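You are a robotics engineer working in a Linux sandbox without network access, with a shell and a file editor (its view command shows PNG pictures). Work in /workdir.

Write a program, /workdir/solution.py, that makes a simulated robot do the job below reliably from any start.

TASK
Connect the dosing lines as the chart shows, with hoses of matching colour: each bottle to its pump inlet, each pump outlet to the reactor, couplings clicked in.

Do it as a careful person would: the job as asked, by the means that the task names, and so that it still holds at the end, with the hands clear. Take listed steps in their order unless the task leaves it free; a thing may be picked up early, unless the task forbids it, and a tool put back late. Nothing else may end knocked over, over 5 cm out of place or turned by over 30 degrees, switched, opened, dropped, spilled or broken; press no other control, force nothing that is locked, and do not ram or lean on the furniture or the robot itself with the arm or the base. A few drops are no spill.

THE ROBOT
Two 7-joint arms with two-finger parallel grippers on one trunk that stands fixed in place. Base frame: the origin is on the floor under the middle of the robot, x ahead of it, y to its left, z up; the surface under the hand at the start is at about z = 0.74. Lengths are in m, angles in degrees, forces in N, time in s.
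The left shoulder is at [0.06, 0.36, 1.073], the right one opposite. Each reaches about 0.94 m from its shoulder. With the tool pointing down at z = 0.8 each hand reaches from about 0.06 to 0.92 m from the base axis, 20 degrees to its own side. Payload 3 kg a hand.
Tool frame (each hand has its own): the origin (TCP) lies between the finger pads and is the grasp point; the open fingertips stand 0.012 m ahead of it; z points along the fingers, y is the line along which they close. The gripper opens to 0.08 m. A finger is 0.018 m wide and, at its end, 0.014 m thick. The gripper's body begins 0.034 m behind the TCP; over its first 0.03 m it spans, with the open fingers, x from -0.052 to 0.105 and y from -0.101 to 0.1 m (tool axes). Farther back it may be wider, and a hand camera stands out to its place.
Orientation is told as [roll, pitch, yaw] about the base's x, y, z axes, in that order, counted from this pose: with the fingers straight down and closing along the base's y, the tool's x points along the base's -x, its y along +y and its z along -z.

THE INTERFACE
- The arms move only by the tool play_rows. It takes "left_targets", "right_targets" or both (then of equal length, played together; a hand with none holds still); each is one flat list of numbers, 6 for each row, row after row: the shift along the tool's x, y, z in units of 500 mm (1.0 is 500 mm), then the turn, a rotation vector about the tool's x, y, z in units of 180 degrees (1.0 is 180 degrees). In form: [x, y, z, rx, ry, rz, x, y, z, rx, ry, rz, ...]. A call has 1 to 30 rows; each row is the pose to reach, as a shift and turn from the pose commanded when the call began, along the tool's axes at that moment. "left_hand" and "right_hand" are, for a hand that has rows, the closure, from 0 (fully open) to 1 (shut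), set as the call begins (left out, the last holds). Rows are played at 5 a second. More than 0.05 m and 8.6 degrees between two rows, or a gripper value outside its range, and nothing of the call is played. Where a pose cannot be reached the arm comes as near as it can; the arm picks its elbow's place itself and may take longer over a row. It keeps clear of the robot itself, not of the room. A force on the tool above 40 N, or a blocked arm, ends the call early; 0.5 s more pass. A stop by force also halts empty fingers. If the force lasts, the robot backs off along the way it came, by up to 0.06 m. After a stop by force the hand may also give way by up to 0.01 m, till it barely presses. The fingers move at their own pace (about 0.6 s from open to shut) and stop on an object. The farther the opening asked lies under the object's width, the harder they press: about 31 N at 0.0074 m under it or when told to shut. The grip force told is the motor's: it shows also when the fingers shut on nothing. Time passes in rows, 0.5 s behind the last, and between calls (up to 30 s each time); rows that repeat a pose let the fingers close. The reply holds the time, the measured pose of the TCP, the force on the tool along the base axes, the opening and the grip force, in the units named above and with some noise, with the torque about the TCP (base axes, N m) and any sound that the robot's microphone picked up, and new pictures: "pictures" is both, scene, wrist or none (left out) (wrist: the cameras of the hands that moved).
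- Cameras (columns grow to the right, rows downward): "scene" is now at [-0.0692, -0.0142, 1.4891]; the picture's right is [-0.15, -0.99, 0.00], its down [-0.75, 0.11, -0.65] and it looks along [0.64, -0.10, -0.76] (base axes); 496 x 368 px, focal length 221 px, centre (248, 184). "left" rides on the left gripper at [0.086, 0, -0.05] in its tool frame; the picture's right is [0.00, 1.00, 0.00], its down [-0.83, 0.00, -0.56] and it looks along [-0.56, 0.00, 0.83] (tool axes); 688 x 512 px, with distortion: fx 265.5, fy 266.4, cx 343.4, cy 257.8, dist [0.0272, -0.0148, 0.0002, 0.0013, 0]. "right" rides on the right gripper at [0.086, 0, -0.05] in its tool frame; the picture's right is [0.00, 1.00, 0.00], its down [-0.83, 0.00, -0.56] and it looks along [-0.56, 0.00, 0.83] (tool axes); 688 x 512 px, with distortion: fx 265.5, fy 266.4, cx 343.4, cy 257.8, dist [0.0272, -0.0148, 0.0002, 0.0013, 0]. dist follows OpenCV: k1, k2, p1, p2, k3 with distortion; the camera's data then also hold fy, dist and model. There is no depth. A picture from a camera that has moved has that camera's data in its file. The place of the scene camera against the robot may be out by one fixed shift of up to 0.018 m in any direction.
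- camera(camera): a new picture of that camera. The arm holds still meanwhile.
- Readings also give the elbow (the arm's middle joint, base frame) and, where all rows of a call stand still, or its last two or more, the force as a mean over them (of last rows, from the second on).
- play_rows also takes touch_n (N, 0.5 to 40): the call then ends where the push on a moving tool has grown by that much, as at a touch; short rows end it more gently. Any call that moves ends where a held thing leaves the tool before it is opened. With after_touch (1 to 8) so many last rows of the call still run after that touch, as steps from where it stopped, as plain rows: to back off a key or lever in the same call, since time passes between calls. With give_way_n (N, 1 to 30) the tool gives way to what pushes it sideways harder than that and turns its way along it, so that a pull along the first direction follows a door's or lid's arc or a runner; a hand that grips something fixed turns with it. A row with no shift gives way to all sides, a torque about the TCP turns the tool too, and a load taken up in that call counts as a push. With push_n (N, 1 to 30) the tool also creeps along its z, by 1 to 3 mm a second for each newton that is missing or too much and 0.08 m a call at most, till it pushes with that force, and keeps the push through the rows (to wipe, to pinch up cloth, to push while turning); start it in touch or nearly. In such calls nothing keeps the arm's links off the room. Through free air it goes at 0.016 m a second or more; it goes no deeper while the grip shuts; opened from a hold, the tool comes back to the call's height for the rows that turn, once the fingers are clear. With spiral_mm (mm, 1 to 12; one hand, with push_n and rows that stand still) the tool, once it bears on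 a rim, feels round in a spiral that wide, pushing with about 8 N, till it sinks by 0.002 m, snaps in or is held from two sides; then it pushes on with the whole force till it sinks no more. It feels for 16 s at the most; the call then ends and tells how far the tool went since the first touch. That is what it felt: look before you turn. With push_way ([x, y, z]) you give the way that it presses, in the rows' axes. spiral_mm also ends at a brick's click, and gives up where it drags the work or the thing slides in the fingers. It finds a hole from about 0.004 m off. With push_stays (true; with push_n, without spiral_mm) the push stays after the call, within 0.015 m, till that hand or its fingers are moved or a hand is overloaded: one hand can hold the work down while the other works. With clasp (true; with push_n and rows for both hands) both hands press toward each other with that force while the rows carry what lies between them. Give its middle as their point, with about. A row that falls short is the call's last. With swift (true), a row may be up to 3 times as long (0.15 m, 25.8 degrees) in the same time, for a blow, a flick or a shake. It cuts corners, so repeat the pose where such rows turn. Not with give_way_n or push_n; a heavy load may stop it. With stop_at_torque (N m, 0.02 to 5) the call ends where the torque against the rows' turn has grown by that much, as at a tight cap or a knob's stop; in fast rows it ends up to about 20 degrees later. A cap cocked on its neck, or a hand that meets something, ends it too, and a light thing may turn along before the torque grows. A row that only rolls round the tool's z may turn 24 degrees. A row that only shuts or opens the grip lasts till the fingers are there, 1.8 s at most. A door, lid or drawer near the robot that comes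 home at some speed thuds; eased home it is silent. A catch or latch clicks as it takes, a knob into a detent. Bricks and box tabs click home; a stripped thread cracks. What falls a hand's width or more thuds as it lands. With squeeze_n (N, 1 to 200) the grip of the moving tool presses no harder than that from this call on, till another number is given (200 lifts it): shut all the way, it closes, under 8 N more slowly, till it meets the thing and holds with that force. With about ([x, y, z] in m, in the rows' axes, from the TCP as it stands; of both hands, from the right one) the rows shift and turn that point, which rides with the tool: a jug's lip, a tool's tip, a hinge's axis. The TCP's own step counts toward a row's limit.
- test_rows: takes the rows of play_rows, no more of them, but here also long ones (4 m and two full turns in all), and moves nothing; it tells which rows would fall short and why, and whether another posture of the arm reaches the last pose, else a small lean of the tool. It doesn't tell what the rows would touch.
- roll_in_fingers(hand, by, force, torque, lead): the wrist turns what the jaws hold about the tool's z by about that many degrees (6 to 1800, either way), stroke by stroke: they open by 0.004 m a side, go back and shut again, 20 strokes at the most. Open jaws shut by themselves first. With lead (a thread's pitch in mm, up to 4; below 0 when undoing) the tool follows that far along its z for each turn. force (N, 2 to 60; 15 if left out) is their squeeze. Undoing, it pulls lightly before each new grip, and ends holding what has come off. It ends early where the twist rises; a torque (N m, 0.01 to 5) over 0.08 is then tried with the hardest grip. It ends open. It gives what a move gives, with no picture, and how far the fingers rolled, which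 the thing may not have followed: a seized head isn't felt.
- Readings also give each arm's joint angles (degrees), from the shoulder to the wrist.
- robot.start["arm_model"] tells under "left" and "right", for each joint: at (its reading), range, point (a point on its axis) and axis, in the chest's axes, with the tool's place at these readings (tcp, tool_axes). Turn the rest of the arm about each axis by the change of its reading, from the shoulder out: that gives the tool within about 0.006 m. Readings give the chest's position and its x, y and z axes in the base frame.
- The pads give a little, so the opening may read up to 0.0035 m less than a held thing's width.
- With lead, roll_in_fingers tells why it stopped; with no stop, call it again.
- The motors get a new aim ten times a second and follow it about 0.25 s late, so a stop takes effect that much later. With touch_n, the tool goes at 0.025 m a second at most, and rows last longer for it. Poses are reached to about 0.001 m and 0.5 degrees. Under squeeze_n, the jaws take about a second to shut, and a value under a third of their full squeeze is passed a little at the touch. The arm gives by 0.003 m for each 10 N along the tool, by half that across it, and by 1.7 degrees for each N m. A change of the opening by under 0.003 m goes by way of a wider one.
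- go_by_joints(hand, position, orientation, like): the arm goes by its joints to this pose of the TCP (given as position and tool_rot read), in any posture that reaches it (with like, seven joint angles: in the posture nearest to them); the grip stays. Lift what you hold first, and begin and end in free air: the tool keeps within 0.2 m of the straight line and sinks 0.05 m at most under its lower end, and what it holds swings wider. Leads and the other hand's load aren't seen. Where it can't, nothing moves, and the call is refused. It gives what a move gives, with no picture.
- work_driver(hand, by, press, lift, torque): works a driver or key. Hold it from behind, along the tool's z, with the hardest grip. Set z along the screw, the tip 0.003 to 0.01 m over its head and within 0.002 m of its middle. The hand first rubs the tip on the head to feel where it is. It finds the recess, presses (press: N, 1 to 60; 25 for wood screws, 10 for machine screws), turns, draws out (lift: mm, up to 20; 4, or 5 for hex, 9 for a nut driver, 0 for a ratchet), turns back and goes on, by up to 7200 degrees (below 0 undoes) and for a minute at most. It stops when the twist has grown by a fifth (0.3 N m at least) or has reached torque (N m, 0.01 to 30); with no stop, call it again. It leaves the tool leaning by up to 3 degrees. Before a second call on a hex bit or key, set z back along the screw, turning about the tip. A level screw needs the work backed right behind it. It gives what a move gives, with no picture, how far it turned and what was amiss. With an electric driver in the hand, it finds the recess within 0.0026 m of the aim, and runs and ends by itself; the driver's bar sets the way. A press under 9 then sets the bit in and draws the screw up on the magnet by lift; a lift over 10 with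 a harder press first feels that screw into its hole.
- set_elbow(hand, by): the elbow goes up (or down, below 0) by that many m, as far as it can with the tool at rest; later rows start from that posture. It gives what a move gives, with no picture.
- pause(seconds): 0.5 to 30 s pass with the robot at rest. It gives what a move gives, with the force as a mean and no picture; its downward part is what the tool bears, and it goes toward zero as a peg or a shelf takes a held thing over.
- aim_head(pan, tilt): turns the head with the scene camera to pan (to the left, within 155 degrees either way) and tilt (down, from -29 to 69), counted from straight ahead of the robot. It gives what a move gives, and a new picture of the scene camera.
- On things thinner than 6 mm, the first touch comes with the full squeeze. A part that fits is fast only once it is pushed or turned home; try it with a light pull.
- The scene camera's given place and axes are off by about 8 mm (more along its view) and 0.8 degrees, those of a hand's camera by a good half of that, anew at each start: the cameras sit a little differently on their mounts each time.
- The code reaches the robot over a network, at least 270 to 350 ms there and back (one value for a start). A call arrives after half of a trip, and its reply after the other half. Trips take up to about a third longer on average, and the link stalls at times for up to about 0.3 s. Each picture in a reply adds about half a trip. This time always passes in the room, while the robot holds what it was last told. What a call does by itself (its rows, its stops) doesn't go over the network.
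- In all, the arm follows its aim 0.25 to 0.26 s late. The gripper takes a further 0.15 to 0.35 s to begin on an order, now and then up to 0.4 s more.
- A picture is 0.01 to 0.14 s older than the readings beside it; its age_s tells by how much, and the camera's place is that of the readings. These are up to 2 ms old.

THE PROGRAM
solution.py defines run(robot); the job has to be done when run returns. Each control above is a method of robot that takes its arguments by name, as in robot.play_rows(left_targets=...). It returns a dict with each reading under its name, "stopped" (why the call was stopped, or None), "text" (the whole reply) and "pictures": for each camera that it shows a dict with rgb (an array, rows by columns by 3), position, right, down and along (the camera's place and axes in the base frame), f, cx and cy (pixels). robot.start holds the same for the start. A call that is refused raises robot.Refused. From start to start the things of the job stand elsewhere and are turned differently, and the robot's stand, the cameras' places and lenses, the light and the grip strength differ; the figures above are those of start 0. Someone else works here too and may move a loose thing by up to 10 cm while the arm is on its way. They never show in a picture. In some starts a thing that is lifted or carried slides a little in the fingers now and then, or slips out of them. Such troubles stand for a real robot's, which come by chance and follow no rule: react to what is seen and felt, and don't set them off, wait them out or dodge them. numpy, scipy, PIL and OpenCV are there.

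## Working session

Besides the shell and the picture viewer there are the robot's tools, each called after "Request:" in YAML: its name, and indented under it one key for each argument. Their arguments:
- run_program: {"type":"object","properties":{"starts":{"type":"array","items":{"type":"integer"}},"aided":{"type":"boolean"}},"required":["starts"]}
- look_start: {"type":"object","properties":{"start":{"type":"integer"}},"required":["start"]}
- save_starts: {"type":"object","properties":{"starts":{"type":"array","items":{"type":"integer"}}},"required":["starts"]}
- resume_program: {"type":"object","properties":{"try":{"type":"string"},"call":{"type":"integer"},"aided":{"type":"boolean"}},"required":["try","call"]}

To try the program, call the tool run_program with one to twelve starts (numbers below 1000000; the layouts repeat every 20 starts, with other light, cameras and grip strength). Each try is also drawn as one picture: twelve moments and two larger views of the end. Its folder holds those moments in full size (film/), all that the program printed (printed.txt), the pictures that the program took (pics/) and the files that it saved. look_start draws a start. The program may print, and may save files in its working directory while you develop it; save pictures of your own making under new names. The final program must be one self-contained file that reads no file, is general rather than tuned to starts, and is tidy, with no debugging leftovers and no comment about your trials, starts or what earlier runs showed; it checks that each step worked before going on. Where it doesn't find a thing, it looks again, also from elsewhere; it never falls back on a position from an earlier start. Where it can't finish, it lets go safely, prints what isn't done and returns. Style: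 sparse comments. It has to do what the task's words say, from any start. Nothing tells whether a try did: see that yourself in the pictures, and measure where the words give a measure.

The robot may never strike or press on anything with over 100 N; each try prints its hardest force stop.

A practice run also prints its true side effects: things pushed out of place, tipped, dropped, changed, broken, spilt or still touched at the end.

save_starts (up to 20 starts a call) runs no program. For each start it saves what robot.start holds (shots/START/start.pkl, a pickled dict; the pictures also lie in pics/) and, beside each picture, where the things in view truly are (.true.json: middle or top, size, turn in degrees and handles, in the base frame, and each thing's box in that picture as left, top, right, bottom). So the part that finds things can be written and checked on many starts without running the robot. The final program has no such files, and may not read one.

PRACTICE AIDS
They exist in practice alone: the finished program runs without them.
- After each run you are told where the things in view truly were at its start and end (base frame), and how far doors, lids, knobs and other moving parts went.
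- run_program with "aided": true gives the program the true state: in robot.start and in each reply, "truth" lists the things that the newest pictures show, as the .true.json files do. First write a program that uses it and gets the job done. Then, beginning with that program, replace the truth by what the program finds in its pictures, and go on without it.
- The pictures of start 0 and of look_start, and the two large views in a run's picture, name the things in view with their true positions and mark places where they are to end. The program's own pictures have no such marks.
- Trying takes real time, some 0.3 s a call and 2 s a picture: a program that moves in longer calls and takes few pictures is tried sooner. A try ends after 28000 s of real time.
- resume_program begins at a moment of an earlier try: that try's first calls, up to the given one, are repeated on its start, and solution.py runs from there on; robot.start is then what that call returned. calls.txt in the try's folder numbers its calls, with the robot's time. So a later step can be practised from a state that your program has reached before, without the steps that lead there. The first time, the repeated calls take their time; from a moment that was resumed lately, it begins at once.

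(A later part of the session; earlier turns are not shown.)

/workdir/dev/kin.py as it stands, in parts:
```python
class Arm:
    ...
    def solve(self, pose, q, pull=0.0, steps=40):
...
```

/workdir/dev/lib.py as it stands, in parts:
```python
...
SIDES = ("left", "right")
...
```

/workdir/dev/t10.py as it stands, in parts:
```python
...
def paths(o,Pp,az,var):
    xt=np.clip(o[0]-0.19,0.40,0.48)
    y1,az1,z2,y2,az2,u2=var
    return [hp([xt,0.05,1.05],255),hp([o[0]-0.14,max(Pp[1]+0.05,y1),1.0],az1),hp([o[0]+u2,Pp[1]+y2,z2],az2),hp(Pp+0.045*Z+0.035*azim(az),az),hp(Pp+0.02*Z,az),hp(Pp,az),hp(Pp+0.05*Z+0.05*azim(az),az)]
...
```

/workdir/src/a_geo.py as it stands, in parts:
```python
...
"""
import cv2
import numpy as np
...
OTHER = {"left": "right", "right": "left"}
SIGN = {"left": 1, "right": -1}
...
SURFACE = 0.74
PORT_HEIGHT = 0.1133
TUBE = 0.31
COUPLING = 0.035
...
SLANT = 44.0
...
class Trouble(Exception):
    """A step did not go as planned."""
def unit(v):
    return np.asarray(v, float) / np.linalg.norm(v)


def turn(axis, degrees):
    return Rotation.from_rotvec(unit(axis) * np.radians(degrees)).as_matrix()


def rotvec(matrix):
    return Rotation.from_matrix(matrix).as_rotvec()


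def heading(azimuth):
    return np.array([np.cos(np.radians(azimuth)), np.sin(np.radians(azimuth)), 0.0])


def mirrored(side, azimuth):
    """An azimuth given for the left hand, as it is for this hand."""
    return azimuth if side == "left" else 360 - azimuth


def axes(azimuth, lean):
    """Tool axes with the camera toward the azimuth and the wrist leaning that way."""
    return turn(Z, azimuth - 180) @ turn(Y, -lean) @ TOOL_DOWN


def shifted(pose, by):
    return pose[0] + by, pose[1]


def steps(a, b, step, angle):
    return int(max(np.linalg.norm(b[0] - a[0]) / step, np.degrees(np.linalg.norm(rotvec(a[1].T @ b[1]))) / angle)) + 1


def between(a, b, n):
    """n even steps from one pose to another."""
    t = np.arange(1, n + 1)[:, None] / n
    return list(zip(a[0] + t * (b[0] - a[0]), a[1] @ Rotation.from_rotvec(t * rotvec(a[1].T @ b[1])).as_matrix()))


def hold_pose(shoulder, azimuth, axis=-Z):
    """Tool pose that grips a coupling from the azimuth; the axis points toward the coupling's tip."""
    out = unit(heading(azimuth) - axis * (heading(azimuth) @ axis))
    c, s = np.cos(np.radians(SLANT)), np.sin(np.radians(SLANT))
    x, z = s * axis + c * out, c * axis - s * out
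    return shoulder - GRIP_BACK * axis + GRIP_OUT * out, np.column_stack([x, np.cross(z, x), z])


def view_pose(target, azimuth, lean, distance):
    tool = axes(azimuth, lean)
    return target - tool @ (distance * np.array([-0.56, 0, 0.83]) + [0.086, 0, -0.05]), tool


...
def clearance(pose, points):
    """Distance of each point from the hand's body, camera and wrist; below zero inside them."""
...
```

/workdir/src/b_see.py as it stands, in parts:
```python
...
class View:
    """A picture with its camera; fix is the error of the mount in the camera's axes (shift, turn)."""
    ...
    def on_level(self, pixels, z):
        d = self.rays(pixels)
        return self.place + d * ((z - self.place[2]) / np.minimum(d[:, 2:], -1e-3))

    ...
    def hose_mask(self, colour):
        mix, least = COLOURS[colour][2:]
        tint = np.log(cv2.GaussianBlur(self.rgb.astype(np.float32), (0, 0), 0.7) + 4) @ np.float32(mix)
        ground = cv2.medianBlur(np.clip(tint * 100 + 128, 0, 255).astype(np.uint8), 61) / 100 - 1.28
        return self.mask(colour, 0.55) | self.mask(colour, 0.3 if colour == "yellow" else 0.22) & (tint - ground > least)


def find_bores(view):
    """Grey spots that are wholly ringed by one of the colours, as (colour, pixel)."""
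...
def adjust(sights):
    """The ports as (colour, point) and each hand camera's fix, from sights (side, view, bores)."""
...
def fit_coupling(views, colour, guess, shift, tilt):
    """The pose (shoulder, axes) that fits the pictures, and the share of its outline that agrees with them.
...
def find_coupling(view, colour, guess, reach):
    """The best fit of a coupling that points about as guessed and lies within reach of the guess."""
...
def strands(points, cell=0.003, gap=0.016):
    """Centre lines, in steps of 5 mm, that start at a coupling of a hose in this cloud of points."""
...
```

```bash
cd /workdir && cat > src/c_arm.py <<'E'


class Arm:
    """An arm's kinematics, to foresee how its joints go along a path. q holds one posture in each row."""

    def __init__(self, model, chest):
        self.zero = np.array(model["at"])
        self.low, self.high = np.transpose(model["range"])
        self.axes = np.array([unit(a) for a in model["axis"]])
        self.points = np.add(model["point"], chest)
        self.tool = np.add(model["tcp"], chest), Rotation.from_matrix(np.transpose(model["tool_axes"])).as_matrix()

    def forward(self, q):
        """The tool's place and axes, and each joint's point and axis."""
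        turns = Rotation.from_rotvec(((q - self.zero)[..., None] * self.axes).reshape(-1, 3), degrees=True).as_matrix()
        frame, origin, points, hinges = np.tile(np.eye(3), (len(q), 1, 1)), 0, [], []
        for k in range(7):
            points.append(frame @ self.points[k] + origin)
            hinges.append(frame @ self.axes[k])
            frame = frame @ turns[k::7]
            origin = points[-1] - frame @ self.points[k]
        return frame @ self.tool[0] + origin, frame @ self.tool[1], np.stack(points, 1), np.stack(hinges, 1)

    def toward(self, q, pose, rounds):
        """The postures after least joint motion toward the pose, and their margins to the joints' ends."""
        for _ in range(rounds):
            place, frame, points, hinges = self.forward(q)
            miss = np.hstack([pose[0] - place, 0.3 * rotvec(pose[1] @ frame.swapaxes(1, 2))])
            effect = np.concatenate([np.cross(hinges, place[:, None] - points), 0.3 * hinges], 2)
            change = (effect @ np.linalg.solve(effect.swapaxes(1, 2) @ effect + 1e-4 * np.eye(6), miss[..., None]))[..., 0]
            q = q + np.degrees(change / np.maximum(np.abs(change).max(1, keepdims=True) / 0.3, 1))
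        margin = np.minimum(q - self.low, self.high - q).min(1)
        return q, np.minimum(margin, 56 - 4000 * np.linalg.norm(miss, axis=1))

    def follow(self, q, path):
        """The postures at the path's start, and the least margin of each along it."""
        q, least = first, _ = self.toward(np.atleast_2d(q), path[0], 15)
        for a, b in zip(path, path[1:]):
            for pose in between(a, b, steps(a, b, 0.025, 6)):
                q, margin = self.toward(q, pose, 2)
                least = np.minimum(least, margin)
        return first, least

    def best_start(self, usual, path):
        """The posture, with the elbow swung from the usual one, that follows the path best, and its margin."""
        swing = np.arange(-48, 25, 6)
        first, least = self.follow(usual + np.outer(swing, [-0.85, 0, 1, 0, 0, 0, 0]), path)
        score = np.minimum(ndimage.minimum_filter1d(least, 3, mode="nearest"), 15) - 0.08 * np.abs(swing)
        return first[score.argmax()], score.max()


class Body:
    """The robot's two arms, with their newest readings."""

    def __init__(self, robot):
        self.robot = robot
        self.now = dict(robot.start)
        self.arms = {side: Arm(robot.start["arm_model"][side], robot.start["chest position"]) for side in SIDES}
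        self.fix = {side: np.zeros(6) for side in SIDES}

    def call(self, control, **arguments):
        try:
            reply = getattr(self.robot, control)(**arguments)
        except self.robot.Refused as refusal:
            raise Trouble(f"{control} was refused: {refusal}") from None
        self.now.update(reply)
        return reply

    def pose(self, side):
        turned = Rotation.from_euler("xyz", self.now[side + "_tool_rot"], degrees=True).as_matrix()
        return np.array(self.now[side + "_position"], float), turned @ TOOL_DOWN

    def joints(self, side):
        return np.array(self.now[side + "_joint angles"], float)

    def gap(self, side):
        return self.now[side + "_finger_gap"]

    def look(self, side):
        return View(self.call("camera", camera=side)["pictures"][side], self.fix[side])

    def rows(self, side, poses):
        place, frame = self.pose(side)
        return [float(v) for p, f in poses for v in (*frame.T @ (p - place) / 0.5, *rotvec(frame.T @ f) / np.pi)]

    def reaches(self, side, path):
        reply = self.robot.test_rows(**{side + "_targets": self.rows(side, path)})
        return "short" not in reply["text"]

    def move(self, paths, step=0.03, settle=0, **options):
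        """Moves the hands together along straight lines through the poses of their paths."""
        lines = {side: [self.pose(side)] for side in paths}
        for k in range(max(map(len, paths.values()))):
            goals = {side: path[min(k, len(path) - 1)] for side, path in paths.items()}
            n = max(steps(lines[side][-1], goal, step, 7) for side, goal in goals.items())
            for side, goal in goals.items():
                lines[side] += between(lines[side][-1], goal, n)
        lines = {side: line[1:] + line[-1:] * settle for side, line in lines.items()}
        count = max(map(len, lines.values()))
        for part in np.array_split(np.arange(count), -(-count // 22)):
            rows = {side + "_targets": self.rows(side, [line[k] for k in part]) for side, line in lines.items()}
            reply = self.call("play_rows", **rows, **options)
            if reply["stopped"]:
                raise Trouble(reply["stopped"])
            for side, line in lines.items():
                if steps(self.pose(side), line[part[-1]], 0.012, 5) > 1:
                    raise Trouble(f"the {side} hand fell short")

    def swing(self, side, pose, like):
        """Goes to a pose in free air by the joints, ending in a known posture."""
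        if steps(self.pose(side), pose, 0.4, 120) == 1:
            ahead = self.arms[side].follow(self.joints(side), [self.pose(side), pose])
            if ahead[1][0] > 5 and np.abs(self.arms[side].toward(ahead[0], pose, 15)[0] - like).max() < 4:
                return self.move({side: [pose]})
        orientation = Rotation.from_matrix(pose[1] @ TOOL_DOWN).as_euler("xyz", degrees=True)
        reply = self.call("go_by_joints", hand=side, position=pose[0].tolist(), orientation=orientation.tolist(),
                          like=[float(v) for v in like])
        if reply["stopped"]:
            raise Trouble(reply["stopped"])

    def grip(self, side, closure, **options):
        self.call("play_rows", **{side + "_targets": [0.0] * 24, side + "_hand": closure}, **options)
E
cat > src/d_rig.py <<'E'


def column(top, radius, depth):
    """Points on the lid and the wall of an upright cylinder."""
    ring = np.array([heading(a) for a in range(0, 360, 20)]) * radius
    return np.vstack([top, top + ring / 2] + [top + ring - d * Z for d in np.arange(0, depth + 1e-6, 0.012)])


def arch(a, b):
    """Points along a hose that stands plugged into two ports."""
    t = np.radians(np.linspace(0, 180, 33))[:, None]
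    rise = 0.14 - 0.25 * max(np.linalg.norm(b - a) - 0.07, 0)
    bow = a + (b - a) * (1 - np.cos(t)) / 2 + Z * (COUPLING + rise * np.sin(t) ** 0.6)
    return np.vstack([bow] + [end + np.outer(np.arange(COUPLING, 0.08, 0.008), Z) for end in (a, b)])


class Line:
    """One connection: the hand on its side serves the bottle or the reactor, the other hand the pump."""

    def __init__(self, colour, side, pump, outer):
        self.colour, self.outer, self.inner = colour, side, OTHER[side]
        self.ports = {self.inner: pump, self.outer: outer}
        self.plugged = set()

    def __str__(self):
        return f"{self.colour} line on the {self.outer} of the pump"


class Rig:
    """The lines in their working order, and what stands in the hands' way."""

    def __init__(self, ports):
        self.lines = []
        for colour in COLOURS:
            points = sorted((point for c, point in ports if c == colour), key=lambda p: p[1])
            self.lines += [Line(colour, "left", points[2], points[3]), Line(colour, "right", points[1], points[0])]
        self.centre = np.mean([line.ports[line.inner] for line in self.lines], axis=0)
        cramped = "left" if self.centre[1] > 0 else "right"
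        row = {line.colour: line.ports[line.inner][0] for line in self.lines}
        self.lines.sort(key=lambda line: (-row[line.colour], line.inner != cramped))

        heights = np.arange(0, 0.27, 0.015)
        chart = [(self.centre[0] + 0.12 + h / 2, self.centre[1] + v, SURFACE + h) for h in heights for v in np.arange(-0.3, 0.31, 0.015)]
        tops = [point for _, point in ports]
        middles = [(a.ports[a.inner] + b.ports[b.inner]) / 2 for a, b in zip(self.lines[::2], self.lines[1::2])]
        self.fixed = np.vstack([chart] + [column(p, 0.01, 0) for p in tops] + [column(p - 0.012 * Z, 0.037, 0.1) for p in tops + middles])

    def hard(self):
        couplings = [column(line.ports[side] + 0.03 * Z, 0.008, 0.024) for line in self.lines for side in line.plugged]
        return np.vstack([self.fixed] + couplings)

    def soft(self):
        return np.vstack([self.fixed[:1]] + [arch(*line.ports.values()) for line in self.lines if len(line.plugged) == 2])

    def hides(self, eye, points):
        """Whether the lines of sight to the points pass the rig, its hoses or the chart."""
        hidden = np.zeros(len(points), bool)
        for low, high in (((-0.095, -0.22, -0.2), (0.12, 0.2, 0.17)), ((0.12, -0.36, -0.2), (0.6, 0.36, 0.17))):
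            t = (self.centre + np.array([low, high])[:, None] - eye) / (points - eye + 1e-12)
            hidden |= np.maximum(t.min(0).max(1), 0) < np.minimum(t.max(0).min(1), 1)
        return hidden
E
```

```text
(no output)
```

```bash
cd /workdir && ls runs/012_start0/pics | wc -l; ls runs/012_start0/pics | tail -8; cat runs/012_start0/pics/$(ls runs/012_start0/pics | grep -v true | grep json | tail -1); echo; tail -5 runs/012_start0/calls.txt | cut -c1-200; du -sh runs/012_start0; df -h . | tail -1; python3 - <<'E'
import pickle,numpy as np
for n in range(20):
    s=pickle.load(open('shots/%d/start.pkl'%n,'rb'))
    print(n,s['left_position'],s['right_position'],s['left_tool_rot'],s['chest position'])
E
```

```text
190
184_left.json
184_left.png
185_left.json
185_left.png
185_right.json
185_right.png
185_scene.json
185_scene.png
{"position": [-0.0687, -0.0139, 1.4891], "right": [-0.1479, -0.989, 0.0003], "down": [-0.7528, 0.1124, -0.6486], "along": [0.6414, -0.0961, -0.7612], "f": 221.4, "cx": 248.0, "cy": 184.0, "age_s": 0.044}
154 377.0 s play_rows
155 392.8 s play_rows
156 395.2 s play_rows
157 397.1 s play_rows
158 401.0 s play_rows
118M	runs/012_start0
/dev/vda        252G  1.8G   80G   3% /
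0 [0.5201, 0.1375, 1.0317] [0.5266, -0.2454, 1.1161] [0.0, 0.0, 0.0] [-0.0, -0.0001, 1.0729]
1 [0.4269, 0.3881, 1.0341] [0.5922, -0.0308, 1.0519] [0.0, 0.0, 0.0] [0.0001, -0.0001, 1.0729]
2 [0.5735, 0.2652, 1.0501] [0.6156, -0.1369, 1.0544] [0.0, 0.0, 0.0] [-0.0, -0.0, 1.0729]
3 [0.535, 0.3993, 1.0459] [0.4081, -0.0436, 1.1021] [0.0, 0.0, 0.0] [-0.0, 0.0001, 1.0732]
4 [0.4678, 0.3765, 1.0654] [0.4789, -0.0786, 1.0559] [0.0, 0.0, 0.0] [-0.0001, -0.0001, 1.0729]
5 [0.5452, 0.2701, 1.1083] [0.5506, -0.2225, 1.1312] [0.0, 0.0, 0.0] [-0.0002, -0.0001, 1.0733]
6 [0.6157, 0.254, 1.0812] [0.5199, -0.1713, 1.1075] [0.0, 0.0, 0.0] [0.0001, -0.0001, 1.073]
7 [0.6109, 0.0207, 1.074] [0.4207, -0.3909, 1.105] [0.0, 0.0, 0.0] [0.0, -0.0001, 1.073]
8 [0.3317, 0.0515, 1.1308] [0.5216, -0.4334, 1.078] [0.0, 0.0, 0.0] [0.0002, 0.0001, 1.073]
9 [0.5522, 0.4037, 1.0842] [0.5066, -0.1129, 1.0725] [0.0, 0.0, 0.0] [-0.0001, 0.0, 1.0731]
10 [0.6215, 0.1178, 1.059] [0.5147, -0.2696, 1.1009] [0.0, 0.0, 0.0] [-0.0001, -0.0, 1.0731]
11 [0.5005, 0.3384, 1.1257] [0.48, -0.0712, 1.0391] [0.0, 0.0, 0.0] [-0.0, 0.0001, 1.0731]
12 [0.5634, 0.3242, 1.0934] [0.5668, -0.1113, 1.0952] [0.0, 0.0, 0.0] [0.0002, -0.0, 1.073]
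13 [0.5907, 0.3642, 1.0984] [0.6331, -0.169, 1.1224] [0.0, 0.0, 0.0] [-0.0, 0.0002, 1.0732]
14 [0.4067, 0.0561, 1.0936] [0.5712, -0.3873, 1.0605] [0.0, 0.0, 0.0] [0.0001, -0.0, 1.0732]
15 [0.5992, 0.3266, 1.0836] [0.624, -0.1944, 1.0363] [0.0, 0.0, 0.0] [0.0002, 0.0, 1.073]
16 [0.535, 0.2376, 1.0528] [0.4995, -0.1773, 1.0382] [0.0, 0.0, 0.0] [-0.0001, -0.0002, 1.0731]
17 [0.526, 0.269, 1.0922] [0.4802, -0.1853, 1.1203] [0.0, 0.0, 0.0] [-0.0001, 0.0001, 1.0729]
18 [0.5753, 0.3793, 1.054] [0.5332, -0.1564, 1.1027] [0.0, 0.0, 0.0] [-0.0001, 0.0001, 1.0728]
19 [0.4682, 0.3268, 1.1223] [0.4057, -0.0631, 1.1104] [0.0, 0.0, 0.0] [0.0, -0.0001, 1.0729]
```

```bash
cd /workdir && python3 - <<'E'
s=open('src/c_arm.py').read()
a=s.index('        if steps(self.pose(side), pose, 0.4, 120) == 1:')
b=s.index('        orientation = Rotation')
s=s[:a]+s[b:]
open('src/c_arm.py','w').write(s)
E
cat > src/e_job.py <<'E'


HANGING = np.diag([1.0, -1.0, -1.0])
UPRIGHT = np.array([14, -35, -15, 140, -10, 75, -85])
ASLANT = np.array([67, -12, -20, 142, 68, 18, -85])
SURVEY = ((110, 15, 0.27), (180, 0, 0.25), (230, -10, 0.25), (270, -50, 0.22))
SECOND_SURVEY = ((160, 25, 0.25), (135, -5, 0.22), (205, -25, 0.22))
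FREE = 1.13
HALF_OPEN = 0.6


class Job:
    """Azimuths are given as for the left hand and mirrored for the right one."""

    def __init__(self, robot):
        self.body = Body(robot)
        self.rig = None
        self.held = {}
        self.azimuth = {}

    def holding(self, side):
        gap = self.body.gap(side)
        return "tube" if 0.0025 < gap < 0.0115 else "coupling" if 0.0115 <= gap < 0.02 else None

    def tried(self, action, *arguments, **options):
        """Runs a step whose failure can be lived with."""
        try:
            action(*arguments, **options)
            return True
        except Trouble as trouble:
            print(trouble)
            return False

    def rise(self, sides, height=FREE):
        poses = {side: self.body.pose(side) for side in sides}
        paths = {side: [shifted(pose, (height - pose[0][2]) * Z)] for side, pose in poses.items() if pose[0][2] < height - 0.02}
        if paths:
            self.tried(self.body.move, paths)

    def go(self, side, pose, like):
        """Brings an empty hand to a pose above the work."""
        self.rise([side], FREE - 0.02)
        if not self.tried(self.body.swing, side, pose, like):
            self.body.move({side: [pose]})

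    def aside(self, side, y=0.0):
        """A pose that keeps this hand away from the other one's work at y."""
        return np.array([0.45, SIGN[side] * max(0.35, SIGN[side] * y + 0.4), FREE + 0.02]), axes(mirrored(side, 90), 0)

    # Finding the ports

    def survey(self):
        sights = []

        def note(side, view):
            sights.append((side, view, find_bores(view)))

        def spots():
            found = []
            for _, view, bores in sights:
                for colour, pixel in bores:
                    point = view.on_level(pixel, SURFACE + PORT_HEIGHT)[0]
                    if all(c != colour or np.linalg.norm(p - point) > 0.04 for c, p in found):
                        found.append((colour, point))
            return np.array([point for _, point in found])

        for side in SIDES:
            note(side, View(self.body.now["pictures"][side], np.zeros(6)))
        for x, y in ((0.55, 0), (0.7, 0), (0.55, 0.25), (0.55, -0.25), (0.7, 0.25), (0.7, -0.25)):
            if len(spots()) < 4:
                side = "left" if y >= 0 else "right"
                self.go(OTHER[side], self.aside(OTHER[side], y), UPRIGHT)
                self.tried(self.body.move, {side: [view_pose(np.array([x, y, SURFACE + PORT_HEIGHT]), 180, 0, 0.33)]})
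                note(side, self.body.look(side))
        if len(spots()) < 4:
            raise Trouble("no ports found")

        for views in (SURVEY, SECOND_SURVEY):
            for side in SIDES:
                self.go(OTHER[side], self.aside(OTHER[side], np.median(spots()[:, 1]) - 0.05 * SIGN[side]), UPRIGHT)
                for azimuth, lean, distance in views:
                    pose = view_pose(np.median(spots(), axis=0), mirrored(side, azimuth), lean, distance)
                    self.tried(self.body.move, {side: [pose]}, step=0.04, settle=3)
                    note(side, self.body.look(side))
            ports, fix = adjust(sights)
            if all(sum(c == colour for c, _ in ports) == 4 for colour in COLOURS):
                self.body.fix, self.rig = fix, Rig(ports)
                return
        raise Trouble(f"only {len(ports)} ports could be told apart")

    # Lifting a hose by its tube

    def meeting(self, taker):
        """Where a coupling should hang for this hand to take it."""
        return np.array([np.clip(self.rig.centre[0] - 0.19, 0.40, 0.48), -0.05 * SIGN[taker], 1.05])

    def showing(self, giver, arc=0.06):
        """The pose in which a hand that holds the tube lets the far coupling hang at the meeting place."""
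        return self.meeting(OTHER[giver]) + [0.007, 0.075 * SIGN[giver], TUBE - arc], axes(mirrored(giver, 85), 0)

    def home(self, side):
        place = np.array([max(0.38, self.rig.centre[0] - 0.19), self.rig.centre[1] + 0.3 * SIGN[side], FREE])
        self.go(side, (place, axes(mirrored(side, 90), -15)), UPRIGHT)

    def lying(self, side, colour):
        """The centre lines of loose hoses that this hand's camera sees on the table."""
        view = self.body.look(side)
        pixels = np.argwhere(view.hose_mask(colour))[:, ::-1]
        if not len(pixels):
            return []
        points = view.on_level(pixels, self.rig.table + 0.012)
        return strands(points[(np.linalg.norm(points - view.place, axis=1) < 0.75) & ~self.rig.hides(view.place, points)])

    def tube_grip(self, hose, arc, lean):
        k = round((COUPLING + arc) / 0.005)
        if k + 4 >= len(hose):
            return None
        way = hose[k - 4] - hose[k + 4]
        return hose[k - 1:k + 2].mean(0) + 0.007 * Z, axes(np.degrees(np.arctan2(way[1], way[0])), lean)

    def pick_paths(self, side, grip, arc):
        """The way to a pose from which the tube is seen again, and the way on from the grip."""
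        way = unit(grip[1][:, 0] * [1, 1, 0])
        shown = self.showing(side, arc)
        back = (shown[0][0] - grip[0][0]) * X
        hover = shifted(grip, 0.12 * Z + max(arc - 0.06, 0) * way)
        return ([shifted(grip, 0.3 * Z + 0.6 * back), hover],
                [shifted(grip, 0.1 * Z), shifted(grip, 0.31 * Z + 0.5 * back - 0.05 * way), shown])

    def choose_pick(self, line, hoses):
        options = []
        for side, hose, arc, lean in product(SIDES, hoses, (0.06, 0.045, 0.08, 0.1), (0, 15, -15)):
            grip = self.tube_grip(hose, arc, lean)
            if grip:
                twist = np.degrees(np.arccos(unit(grip[1][:, 0] * [1, 1, 0]) @ Y * SIGN[side]))
                reach = np.linalg.norm(grip[0][:2] - self.body.arms[side].points[0, :2])
                cost = twist / 30 + abs(arc - 0.06) * 40 + abs(lean) / 12 + max(reach - 0.45, 0) * 8 + (side != line.inner) * 0.3
                options.append((cost, side, hose, arc, lean, grip))
        obstacles = np.vstack([self.rig.hard(), self.rig.soft()])
        for _, side, hose, arc, lean, grip in sorted(options, key=lambda option: option[0]):
            down, up = self.pick_paths(side, grip, arc)
            if min(clearance(pose, obstacles).min() for pose in (grip, down[1], up[0])) > 0.012:
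                path = down + [grip] + up
                margin = self.body.arms[side].follow(self.body.joints(side), [self.body.pose(side)] + path)[1][0]
                if margin > 4 and self.body.reaches(side, path[:-1]):
                    return side, hose, arc, lean
        return None

    def pick(self, line):
        body = self.body
        for side in SIDES:
            self.home(side)
        choice = self.choose_pick(line, [hose for side in SIDES for hose in self.lying(side, line.colour)])
        if not choice:
            raise Trouble("no hose found that can be gripped")
        side, hose, arc, lean = choice
        grip = self.tube_grip(hose, arc, lean)
        body.move({side: self.pick_paths(side, grip, arc)[0], OTHER[side]: [self.aside(OTHER[side], grip[0][1])]},
                  step=0.04, settle=2, **{side + "_hand": 0.65})
        again = [self.tube_grip(hose, arc, lean) for hose in self.lying(side, line.colour)]
        again = [pose for pose in again if pose and steps(pose, grip, 0.015, 15) == 1]
        if not again:
            raise Trouble("the hose no longer lies where it was seen")
        grip = again[0]
        body.move({side: [shifted(grip, 0.03 * Z), shifted(grip, 0.008 * Z)]}, step=0.02, settle=1)
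        down = between(body.pose(side), shifted(grip, -0.012 * Z), 10)
        body.call("play_rows", **{side + "_targets": body.rows(side, down)}, touch_n=3)
        body.move({side: [shifted(body.pose(side), 0.0012 * Z)]}, settle=3, squeeze_n=15, **{side + "_hand": 1.0})
        if self.holding(side) != "tube":
            body.grip(side, HALF_OPEN)
            raise Trouble("the fingers missed the tube")
        body.move({side: self.pick_paths(side, grip, arc)[1]})

    # Taking the couplings

    def carrying(self, side, point, azimuth):
        """The pose that holds this hand's coupling upright with its shoulder at the point."""
        if side not in self.held:
            return hold_pose(point, mirrored(side, azimuth))
        shoulder, slant = self.held[side]
        frame = axes(mirrored(side, azimuth), min(slant, 45.5))
        return point - frame @ shoulder, frame

    def raised(self, giver):
        return self.carrying(giver, self.meeting(OTHER[giver]) + [0, 0.08 * SIGN[giver], 0.235], 100)

    def sight(self, side, colour, guess, reach):
        for _ in range(2):
            coupling, quality = find_coupling(self.body.look(side), colour, guess, reach)
            if quality > 0.45:
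                return coupling
        raise Trouble("the hanging coupling is not seen")

    def measure(self, side, colour):
        """Looks how the coupling sits in the fingers."""
        view, (place, frame) = self.body.look(side), self.body.pose(side)
        shoulder, slant = self.held[side]
        guess = place + frame @ shoulder, frame @ turn(Y, slant)
        coupling, quality = fit_coupling([view], colour, guess, 0.004, 2)
        if quality < 0.5:
            wider = [fit_coupling([view], colour, (guess[0] + slid * guess[1][:, 2], guess[1]), 0.006, 8) for slid in (0, 0.007, -0.007)]
            coupling, quality = max(wider + [(coupling, quality + 0.05)], key=lambda fit: fit[1])
        if quality > 0.25:
            self.note_hold(side, coupling)

    def note_hold(self, side, coupling):
        place, frame = self.body.pose(side)
        axis = coupling[1][:, 2] @ frame
        self.held[side] = (coupling[0] - place) @ frame * [1, 0, 1], np.degrees(np.arctan2(axis[0], axis[2]))

    def sits_well(self, side, least):
        shoulder, slant = self.held[side]
        return least < shoulder @ turn(Y, slant)[:, 2] < 0.033 and 36 < slant < 51

    def let_go(self, side):
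        """Opens a hand and draws it off the hose."""
        self.body.grip(side, 0.4)
        self.held.pop(side, None)
        self.body.move({side: [shifted(self.body.pose(side), [0, 0.1 * SIGN[side], 0.05])]})

    def hand_over(self, line):
        body = self.body
        giver = max(SIDES, key=lambda side: (self.holding(side) == "coupling", self.holding(side) == "tube"))
        taker, first = OTHER[giver], self.holding(giver) == "tube"
        place, out = self.meeting(taker), heading(mirrored(taker, 105))
        if self.holding(taker):
            self.let_go(taker)
        self.held.pop(taker, None)
        if not first:
            self.rise([giver], 1.2)
            body.move({giver: [self.raised(giver)]})
        grip = self.carrying(taker, place, 105)
        approach = [shifted(grip, 0.19 * out + 0.06 * Z), shifted(grip, 0.1 * out)]
        later = [self.raised(taker)] * first + self.route(line, taker, self.azimuth[taker]) + self.entry(line, taker, self.azimuth[taker])
        self.go(taker, approach[0], body.arms[taker].best_start(ASLANT, approach + [grip] + later)[0])
        body.move({taker: approach[1:]}, settle=3, **{taker + "_hand": 0.4})

        coupling = self.sight(taker, line.colour, (place, HANGING), 0.13)
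        if np.linalg.norm(coupling[0] - place) > 0.025:
            body.move({giver: [shifted(body.pose(giver), place - coupling[0])]}, step=0.02, settle=10)
            coupling = self.sight(taker, line.colour, (place, coupling[1]), 0.05)
        for distance, reach in ((0.04, 0.03), (0, 0.015)):
            body.move({taker: [shifted(self.taking(taker, coupling), distance * out)]}, step=0.015, settle=2)
            coupling = self.sight(taker, line.colour, coupling, reach)
        if steps(body.pose(taker), self.taking(taker, coupling), 0.002, 10) > 1:
            body.move({taker: [self.taking(taker, coupling)]}, step=0.005, settle=1)
        self.note_hold(taker, coupling)
        body.grip(taker, 1.0, squeeze_n=200)
        if self.holding(taker) != "coupling":
            self.let_go(taker)
            raise Trouble("the fingers missed the coupling")
        self.measure(taker, line.colour)

    def taking(self, side, coupling):
        axis = coupling[1][:, 2]
        return hold_pose(coupling[0], mirrored(side, 105), -Z if -axis[2] > np.cos(np.radians(5)) else axis)

    # Plugging in

    def route(self, line, side, azimuth):
        """The poses by which a hand brings its coupling near its port; the pump's hand comes low from the side."""
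        pump, across = line.ports[line.inner], SIGN[line.outer]
        front = np.array([self.rig.centre[0] - 0.14, across * max(across * pump[1] + 0.05, 0), 1.0])
        low = np.array([self.rig.centre[0] - 0.12, pump[1] + across * 0.05, pump[2] + 0.057])
        out = heading(mirrored(side, azimuth))
        if side == line.inner:
            stops = (front, 95), (low, 105), (pump + 0.045 * Z + 0.035 * out, azimuth)
        else:
            beside = 0.15 * across * Y
            stops = (front + beside + 0.05 * Z, 100), (low + beside + 0.12 * Z, 100), (line.ports[side] + 0.13 * Z + 0.04 * out, azimuth)
        return [self.carrying(side, *stop) for stop in stops]

    def entry(self, line, side, azimuth):
        """Near the port, over it, in it, and three poses on the way out."""
        out = heading(mirrored(side, azimuth))
        offsets = (0.045, 0.02), (0.02, 0), (0, 0), (0.02, 0.015), (0.05, 0.05), (0.13, 0.1)
        return [self.carrying(side, line.ports[side] + up * Z + back * out, azimuth) for up, back in offsets]

    def choose_azimuths(self, line):
        hard, soft = self.rig.hard(), self.rig.soft()

        def score(side, azimuth, usual):
            entry = self.entry(line, side, azimuth)
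            room = min(clearance(pose, hard).min() for pose in entry)
            pressed = np.clip(0.008 - clearance(entry[2], soft), 0, 0.02).sum()
            path = [self.carrying(side, self.meeting(side), 105)] + self.route(line, side, azimuth) + entry
            margin = self.body.arms[side].best_start(ASLANT, path)[1]
            return 6000 * min(room - 0.004, 0) + min(margin, 10) - 40 * pressed - 0.03 * abs(azimuth - usual)

        self.azimuth = {line.inner: max(range(120, 170, 5), key=lambda a: score(line.inner, a, 140)),
                        line.outer: max(range(55, 120, 10), key=lambda a: score(line.outer, a, 95))}

    def carry(self, line):
        routes = {side: self.route(line, side, self.azimuth[side]) for side in SIDES}
        self.body.move({side: route[:2] for side, route in routes.items()}, step=0.025)
        for side in SIDES:
            self.measure(side, line.colour)
        for side in SIDES:
            if not self.sits_well(side, 0.021):
                raise Trouble(f"the coupling has slid in the {side} hand")
        self.body.move({side: self.route(line, side, self.azimuth[side])[2:] for side in SIDES}, step=0.025)

    def plug(self, line, side):
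        body = self.body
        for attempt in range(3):
            near, over = self.entry(line, side, self.azimuth[side])[:2]
            body.move({side: [near]}, step=0.025)
            if attempt or side == line.outer:
                self.measure(side, line.colour)
                over = self.entry(line, side, self.azimuth[side])[1]
            body.move({side: [over]}, step=0.012, settle=2)
            reply = body.call("play_rows", **{side + "_targets": [0.0] * 30}, push_n=18 + 3 * attempt,
                              push_way=(-Z @ body.pose(side)[1]).tolist(), spiral_mm=5)
            seated = body.pose(side)
            body.move({side: [shifted(seated, 0.003 * Z)]}, step=0.002, settle=3)
            if "snap" in str(reply.get("heard")) and body.now[side + "_mean force"][2] < -2:
                break
            body.move({side: [shifted(seated, 0.025 * Z)]}, step=0.005)
        else:
            raise Trouble("the coupling does not click in")
        line.plugged.add(side)
        body.grip(side, HALF_OPEN)
        way_out = self.entry(line, side, self.azimuth[side])[3:]
        del self.held[side]
        self.tried(body.move, {side: way_out}, step=0.022)

    # The whole job

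    def work(self, line):
        if not line.plugged:
            if not any(map(self.holding, SIDES)):
                self.pick(line)
            while not all(self.holding(side) == "coupling" for side in SIDES):
                self.hand_over(line)
            self.carry(line)
            self.plug(line, line.inner)
        self.plug(line, line.outer)

    def connect(self, line):
        self.choose_azimuths(line)
        for _ in range(3):
            if self.tried(self.work, line):
                return
            if line.plugged:
                break
            self.rise(SIDES)
        raise Trouble("gave up")

    def run(self):
        self.survey()
        for line in self.rig.lines:
            self.connect(line)
        for side in SIDES:
            self.home(side)


def run(robot):
    Job(robot).run()
E
sed -i 's/^import cv2$/from itertools import product\n\nimport cv2/' src/a_geo.py
sed -i 's/^        cramped = /        self.table = self.centre[2] - PORT_HEIGHT\n        cramped = /' src/d_rig.py
cat > dev/load.py <<'E'
import glob,pickle,time,json
for f in sorted(glob.glob('/workdir/src/*.py')): exec(compile(open(f).read(),f,'exec'))
np.set_printoptions(linewidth=220,suppress=True,precision=3)
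L_,C_,lay=pickle.load(open('/workdir/dev/layouts.pkl','rb'))
class Fake:
    Refused=Exception
    def __init__(s,n): s.start=pickle.load(open('/workdir/shots/%d/start.pkl'%n,'rb'))
    def test_rows(s,**k): return {'text':'ok'}
def fakejob(n):
    j=Job(Fake(n)); x=lay[n][0]
    cols='red red red red yellow yellow blue blue yellow yellow blue blue'.split()
    j.rig=Rig([(c,np.array([x[0],x[1],0.8533])+turn(Z,x[2])@(p*[1,1,0])) for c,p in zip(cols,L_)])
    return j
E
cat > dev/t21.py <<'E'
exec(open('dev/load.py').read())
print(np.abs(hold_pose(np.zeros(3),105)[1]-axes(105,SLANT)).max())
for n in (0,7,12,10):
    j=fakejob(n); print('layout',n,j.rig.centre)
    for line in j.rig.lines:
        t=time.time(); j.choose_azimuths(line); t=time.time()-t
        hard,soft=j.rig.hard(),j.rig.soft(); print(' ',line,j.azimuth,'%.1f s'%t)
        for side,R in ((line.inner,range(120,170,5)),(line.outer,range(55,120,10))):
            row=''
            for az in R:
                entry=j.entry(line,side,az); room=min(clearance(p,hard).min() for p in entry)
                pressed=np.clip(0.008-clearance(entry[2],soft),0,0.02).sum()
                path=[j.carrying(side,j.meeting(side),105)]+j.route(line,side,az)+entry
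                q,m=j.body.arms[side].best_start(ASLANT,path)
                row+=' |%d r%.0f p%.0f m%.0f'%(az,room*1000,pressed*1000,m)
            print('     ',row)
        line.plugged=set(SIDES)
E
python3 dev/t21.py
```

```text
1.1102230246251565e-16
layout 0 [ 0.649 -0.139  0.853]
  blue line on the left of the pump {'right': 155, 'left': 95} 0.4 s
       |120 r-1 p0 m15 |125 r-0 p0 m15 |130 r-3 p0 m15 |135 r-3 p0 m15 |140 r-3 p0 m15 |145 r-3 p0 m15 |150 r-2 p0 m15 |155 r6 p0 m15 |160 r6 p0 m15 |165 r0 p0 m15
       |55 r35 p0 m15 |65 r35 p0 m15 |75 r37 p0 m15 |85 r46 p0 m15 |95 r48 p0 m15 |105 r48 p0 m15 |115 r48 p0 m15
  blue line on the right of the pump {'left': 165, 'right': 95} 0.5 s
       |120 r-1 p442 m15 |125 r-1 p449 m15 |130 r-2 p373 m15 |135 r-3 p191 m15 |140 r-3 p150 m15 |145 r-3 p165 m15 |150 r-3 p190 m15 |155 r2 p173 m15 |160 r6 p126 m15 |165 r4 p64 m15
       |55 r35 p0 m15 |65 r37 p0 m14 |75 r42 p0 m14 |85 r47 p0 m15 |95 r48 p0 m15 |105 r48 p0 m15 |115 r48 p0 m15
  yellow line on the left of the pump {'right': 145, 'left': 95} 0.5 s
       |120 r-1 p171 m15 |125 r-0 p133 m15 |130 r1 p73 m15 |135 r5 p31 m15 |140 r6 p6 m15 |145 r6 p0 m15 |150 r7 p0 m15 |155 r13 p0 m15 |160 r15 p0 m15 |165 r18 p0 m14
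       |55 r13 p0 m15 |65 r21 p0 m15 |75 r25 p0 m15 |85 r33 p0 m15 |95 r32 p0 m15 |105 r19 p0 m15 |115 r8 p0 m15
  yellow line on the right of the pump {'left': 165, 'right': 55} 0.5 s
       |120 r-1 p368 m15 |125 r-1 p326 m15 |130 r0 p275 m15 |135 r2 p213 m15 |140 r6 p177 m15 |145 r5 p151 m15 |150 r5 p151 m15 |155 r5 p127 m15 |160 r7 p93 m15 |165 r12 p49 m15
       |55 r12 p54 m14 |65 r7 p116 m14 |75 r5 p159 m15 |85 r5 p181 m15 |95 r5 p173 m15 |105 r5 p170 m15 |115 r6 p169 m15
  red line on the left of the pump {'right': 140, 'left': 95} 0.5 s
       |120 r5 p130 m15 |125 r5 p99 m15 |130 r8 p58 m15 |135 r14 p26 m15 |140 r21 p3 m15 |145 r27 p0 m15 |150 r33 p0 m10 |155 r35 p0 m-3 |160 r36 p0 m12 |165 r38 p0 m12
       |55 r5 p110 m15 |65 r11 p58 m15 |75 r18 p17 m15 |85 r25 p0 m15 |95 r27 p0 m15 |105 r20 p11 m15 |115 r13 p48 m15
  red line on the right of the pump {'left': 165, 'right': 95} 0.5 s
       |120 r5 p316 m15 |125 r5 p290 m15 |130 r5 p236 m15 |135 r11 p194 m15 |140 r7 p171 m15 |145 r5 p151 m15 |150 r5 p151 m15 |155 r5 p127 m15 |160 r7 p92 m15 |165 r12 p49 m14
       |55 r36 p0 m14 |65 r43 p0 m14 |75 r39 p0 m14 |85 r32 p0 m15 |95 r26 p0 m15 |105 r19 p15 m15 |115 r12 p49 m15
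layout 7 [ 0.54  -0.206  0.853]
  blue line on the left of the pump {'right': 155, 'left': 95} 0.5 s
       |120 r-1 p0 m15 |125 r-1 p0 m15 |130 r-2 p0 m15 |135 r-3 p0 m15 |140 r-3 p0 m15 |145 r-3 p0 m15 |150 r-2 p0 m15 |155 r6 p0 m6 |160 r6 p0 m-30 |165 r2 p0 m-8
       |55 r35 p0 m11 |65 r35 p0 m11 |75 r38 p0 m11 |85 r46 p0 m11 |95 r48 p0 m11 |105 r48 p0 m11 |115 r48 p0 m11
  blue line on the right of the pump {'left': 160, 'right': 95} 0.5 s
       |120 r-1 p445 m15 |125 r-1 p445 m15 |130 r-2 p341 m15 |135 r-3 p153 m15 |140 r-3 p150 m15 |145 r-3 p170 m15 |150 r-3 p191 m15 |155 r4 p166 m15 |160 r6 p112 m15 |165 r3 p56 m15
       |55 r35 p0 m8 |65 r37 p0 m8 |75 r41 p0 m8 |85 r47 p0 m8 |95 r48 p0 m8 |105 r48 p0 m8 |115 r48 p0 m8
  yellow line on the left of the pump {'right': 145, 'left': 95} 0.5 s
       |120 r-1 p168 m15 |125 r-0 p144 m13 |130 r1 p82 m11 |135 r3 p38 m10 |140 r6 p9 m15 |145 r6 p0 m15 |150 r6 p0 m7 |155 r12 p0 m-20 |160 r14 p0 m-38 |165 r17 p0 m-44
       |55 r11 p0 m11 |65 r19 p0 m11 |75 r23 p0 m11 |85 r31 p0 m11 |95 r31 p0 m11 |105 r17 p0 m11 |115 r8 p1 m11
  yellow line on the right of the pump {'left': 165, 'right': 55} 0.5 s
       |120 r-1 p357 m15 |125 r-1 p316 m15 |130 r0 p264 m15 |135 r3 p202 m15 |140 r6 p172 m15 |145 r5 p149 m15 |150 r5 p150 m15 |155 r5 p122 m15 |160 r8 p84 m15 |165 r13 p42 m15
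       |55 r13 p49 m8 |65 r7 p110 m8 |75 r5 p155 m8 |85 r5 p182 m8 |95 r5 p174 m9 |105 r5 p170 m8 |115 r6 p169 m8
  red line on the left of the pump {'right': 140, 'left': 95} 0.5 s
       |120 r5 p132 m5 |125 r5 p107 m3 |130 r7 p64 m0 |135 r13 p31 m14 |140 r20 p6 m15 |145 r26 p0 m8 |150 r32 p0 m-5 |155 r35 p0 m-26 |160 r36 p0 m-46 |165 r38 p0 m-52
       |55 r5 p107 m11 |65 r12 p53 m11 |75 r19 p14 m11 |85 r26 p0 m11 |95 r27 p0 m11 |105 r19 p14 m11 |115 r12 p53 m11
  red line on the right of the pump {'left': 165, 'right': 95} 0.5 s
       |120 r5 p310 m15 |125 r5 p278 m15 |130 r6 p227 m14 |135 r11 p186 m14 |140 r7 p168 m15 |145 r5 p149 m15 |150 r5 p150 m15 |155 r5 p122 m15 |160 r8 p83 m15 |165 r13 p42 m14
       |55 r38 p0 m8 |65 r45 p0 m8 |75 r40 p0 m8 |85 r33 p0 m8 |95 r26 p0 m8 |105 r19 p13 m9 |115 r13 p45 m8
layout 12 [0.536 0.025 0.853]
  blue line on the right of the pump {'left': 155, 'right': 95} 0.5 s
       |120 r-1 p0 m15 |125 r-1 p0 m15 |130 r-2 p0 m15 |135 r-3 p0 m15 |140 r-3 p0 m15 |145 r-3 p0 m15 |150 r-2 p0 m14 |155 r5 p0 m14 |160 r6 p0 m14 |165 r3 p0 m12
       |55 r35 p0 m9 |65 r37 p0 m9 |75 r41 p0 m9 |85 r47 p0 m9 |95 r48 p0 m9 |105 r48 p0 m9 |115 r48 p0 m9
  blue line on the left of the pump {'right': 160, 'left': 95} 0.5 s
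       |120 r-1 p467 m15 |125 r-1 p339 m15 |130 r-2 p166 m15 |135 r-3 p145 m15 |140 r-3 p150 m15 |145 r-3 p169 m15 |150 r-2 p180 m15 |155 r5 p143 m15 |160 r6 p93 m12 |165 r3 p45 m8
       |55 r35 p0 m9 |65 r35 p0 m9 |75 r38 p0 m9 |85 r46 p0 m9 |95 r48 p0 m9 |105 r48 p0 m9 |115 r48 p0 m4
  yellow line on the right of the pump {'left': 150, 'right': 55} 0.5 s
       |120 r-1 p196 m15 |125 r-1 p161 m15 |130 r0 p104 m15 |135 r3 p48 m15 |140 r6 p12 m1 |145 r6 p0 m-2 |150 r6 p0 m12 |155 r12 p0 m12 |160 r14 p0 m12 |165 r17 p0 m11
       |55 r13 p47 m9 |65 r7 p108 m9 |75 r5 p154 m9 |85 r5 p182 m9 |95 r5 p174 m9 |105 r5 p171 m9 |115 r6 p169 m9
  yellow line on the left of the pump {'right': 160, 'left': 95} 0.5 s
       |120 r-1 p402 m15 |125 r-1 p321 m15 |130 r1 p228 m15 |135 r3 p176 m15 |140 r6 p148 m14 |145 r5 p135 m13 |150 r5 p135 m13 |155 r5 p113 m13 |160 r9 p76 m11 |165 r14 p37 m7
       |55 r10 p0 m9 |65 r18 p0 m9 |75 r22 p0 m9 |85 r30 p0 m9 |95 r30 p0 m9 |105 r17 p0 m9 |115 r8 p1 m9
  red line on the right of the pump {'left': 160, 'right': 95} 0.5 s
       |120 r5 p149 m15 |125 r5 p121 m15 |130 r6 p70 m15 |135 r12 p34 m-3 |140 r19 p10 m-31 |145 r25 p0 m-15 |150 r31 p0 m-3 |155 r35 p0 m3 |160 r35 p0 m8 |165 r37 p0 m6
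       |55 r39 p0 m9 |65 r46 p0 m9 |75 r40 p0 m9 |85 r33 p0 m9 |95 r26 p0 m9 |105 r20 p12 m9 |115 r13 p43 m9
  red line on the left of the pump {'right': 160, 'left': 95} 0.5 s
       |120 r5 p285 m15 |125 r5 p267 m15 |130 r7 p227 m15 |135 r10 p192 m-23 |140 r6 p170 m-0 |145 r5 p151 m9 |150 r5 p149 m12 |155 r5 p121 m11 |160 r9 p81 m10 |165 r14 p40 m5
       |55 r6 p105 m9 |65 r12 p51 m9 |75 r19 p14 m9 |85 r26 p0 m9 |95 r26 p0 m9 |105 r19 p15 m9 |115 r12 p55 m9
layout 10 [ 0.539 -0.128  0.853]
  blue line on the left of the pump {'right': 160, 'left': 95} 0.4 s
       |120 r-1 p0 m15 |125 r-1 p0 m15 |130 r-2 p0 m15 |135 r-3 p0 m15 |140 r-3 p0 m15 |145 r-3 p0 m15 |150 r-2 p0 m8 |155 r5 p0 m-7 |160 r6 p0 m3 |165 r3 p0 m1
       |55 r35 p0 m11 |65 r35 p0 m11 |75 r38 p0 m11 |85 r46 p0 m11 |95 r48 p0 m11 |105 r48 p0 m11 |115 r48 p0 m11
  blue line on the right of the pump {'left': 160, 'right': 95} 0.5 s
       |120 r-1 p446 m15 |125 r-1 p442 m15 |130 r-2 p329 m15 |135 r-3 p147 m15 |140 r-3 p151 m15 |145 r-3 p172 m15 |150 r-2 p190 m14 |155 r5 p164 m13 |160 r6 p107 m13 |165 r3 p53 m12
       |55 r35 p0 m9 |65 r37 p0 m8 |75 r41 p0 m9 |85 r47 p0 m9 |95 r48 p0 m9 |105 r48 p0 m9 |115 r48 p0 m8
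  yellow line on the left of the pump {'right': 140, 'left': 95} 0.5 s
       |120 r-1 p167 m15 |125 r-1 p148 m15 |130 r1 p86 m15 |135 r3 p41 m15 |140 r6 p10 m15 |145 r6 p0 m5 |150 r6 p0 m-37 |155 r12 p0 m-17 |160 r14 p0 m-22 |165 r17 p0 m-16
       |55 r10 p0 m11 |65 r18 p0 m11 |75 r22 p0 m11 |85 r30 p0 m11 |95 r30 p0 m11 |105 r17 p0 m11 |115 r8 p1 m11
  yellow line on the right of the pump {'left': 145, 'right': 55} 0.5 s
       |120 r-1 p353 m15 |125 r-1 p313 m15 |130 r1 p260 m15 |135 r3 p199 m15 |140 r6 p170 m15 |145 r5 p148 m14 |150 r5 p148 m12 |155 r5 p121 m5 |160 r9 p80 m2 |165 r14 p40 m-1
       |55 r13 p47 m9 |65 r7 p108 m9 |75 r5 p154 m9 |85 r5 p182 m9 |95 r5 p174 m9 |105 r5 p171 m9 |115 r6 p169 m9
  red line on the left of the pump {'right': 135, 'left': 95} 0.5 s
       |120 r5 p133 m9 |125 r5 p111 m8 |130 r6 p66 m15 |135 r13 p33 m15 |140 r19 p8 m3 |145 r25 p0 m-20 |150 r32 p0 m-44 |155 r35 p0 m-51 |160 r35 p0 m-55 |165 r37 p0 m-59
       |55 r6 p105 m11 |65 r12 p51 m11 |75 r19 p14 m11 |85 r26 p0 m11 |95 r26 p0 m11 |105 r19 p15 m11 |115 r12 p55 m11
  red line on the right of the pump {'left': 145, 'right': 95} 0.5 s
       |120 r5 p308 m15 |125 r5 p274 m15 |130 r6 p224 m15 |135 r11 p184 m15 |140 r6 p167 m15 |145 r5 p148 m15 |150 r5 p147 m12 |155 r5 p121 m7 |160 r9 p80 m2 |165 r14 p39 m-4
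       |55 r39 p0 m8 |65 r46 p0 m9 |75 r40 p0 m9 |85 r33 p0 m9 |95 r26 p0 m9 |105 r20 p12 m9 |115 r13 p43 m9
```

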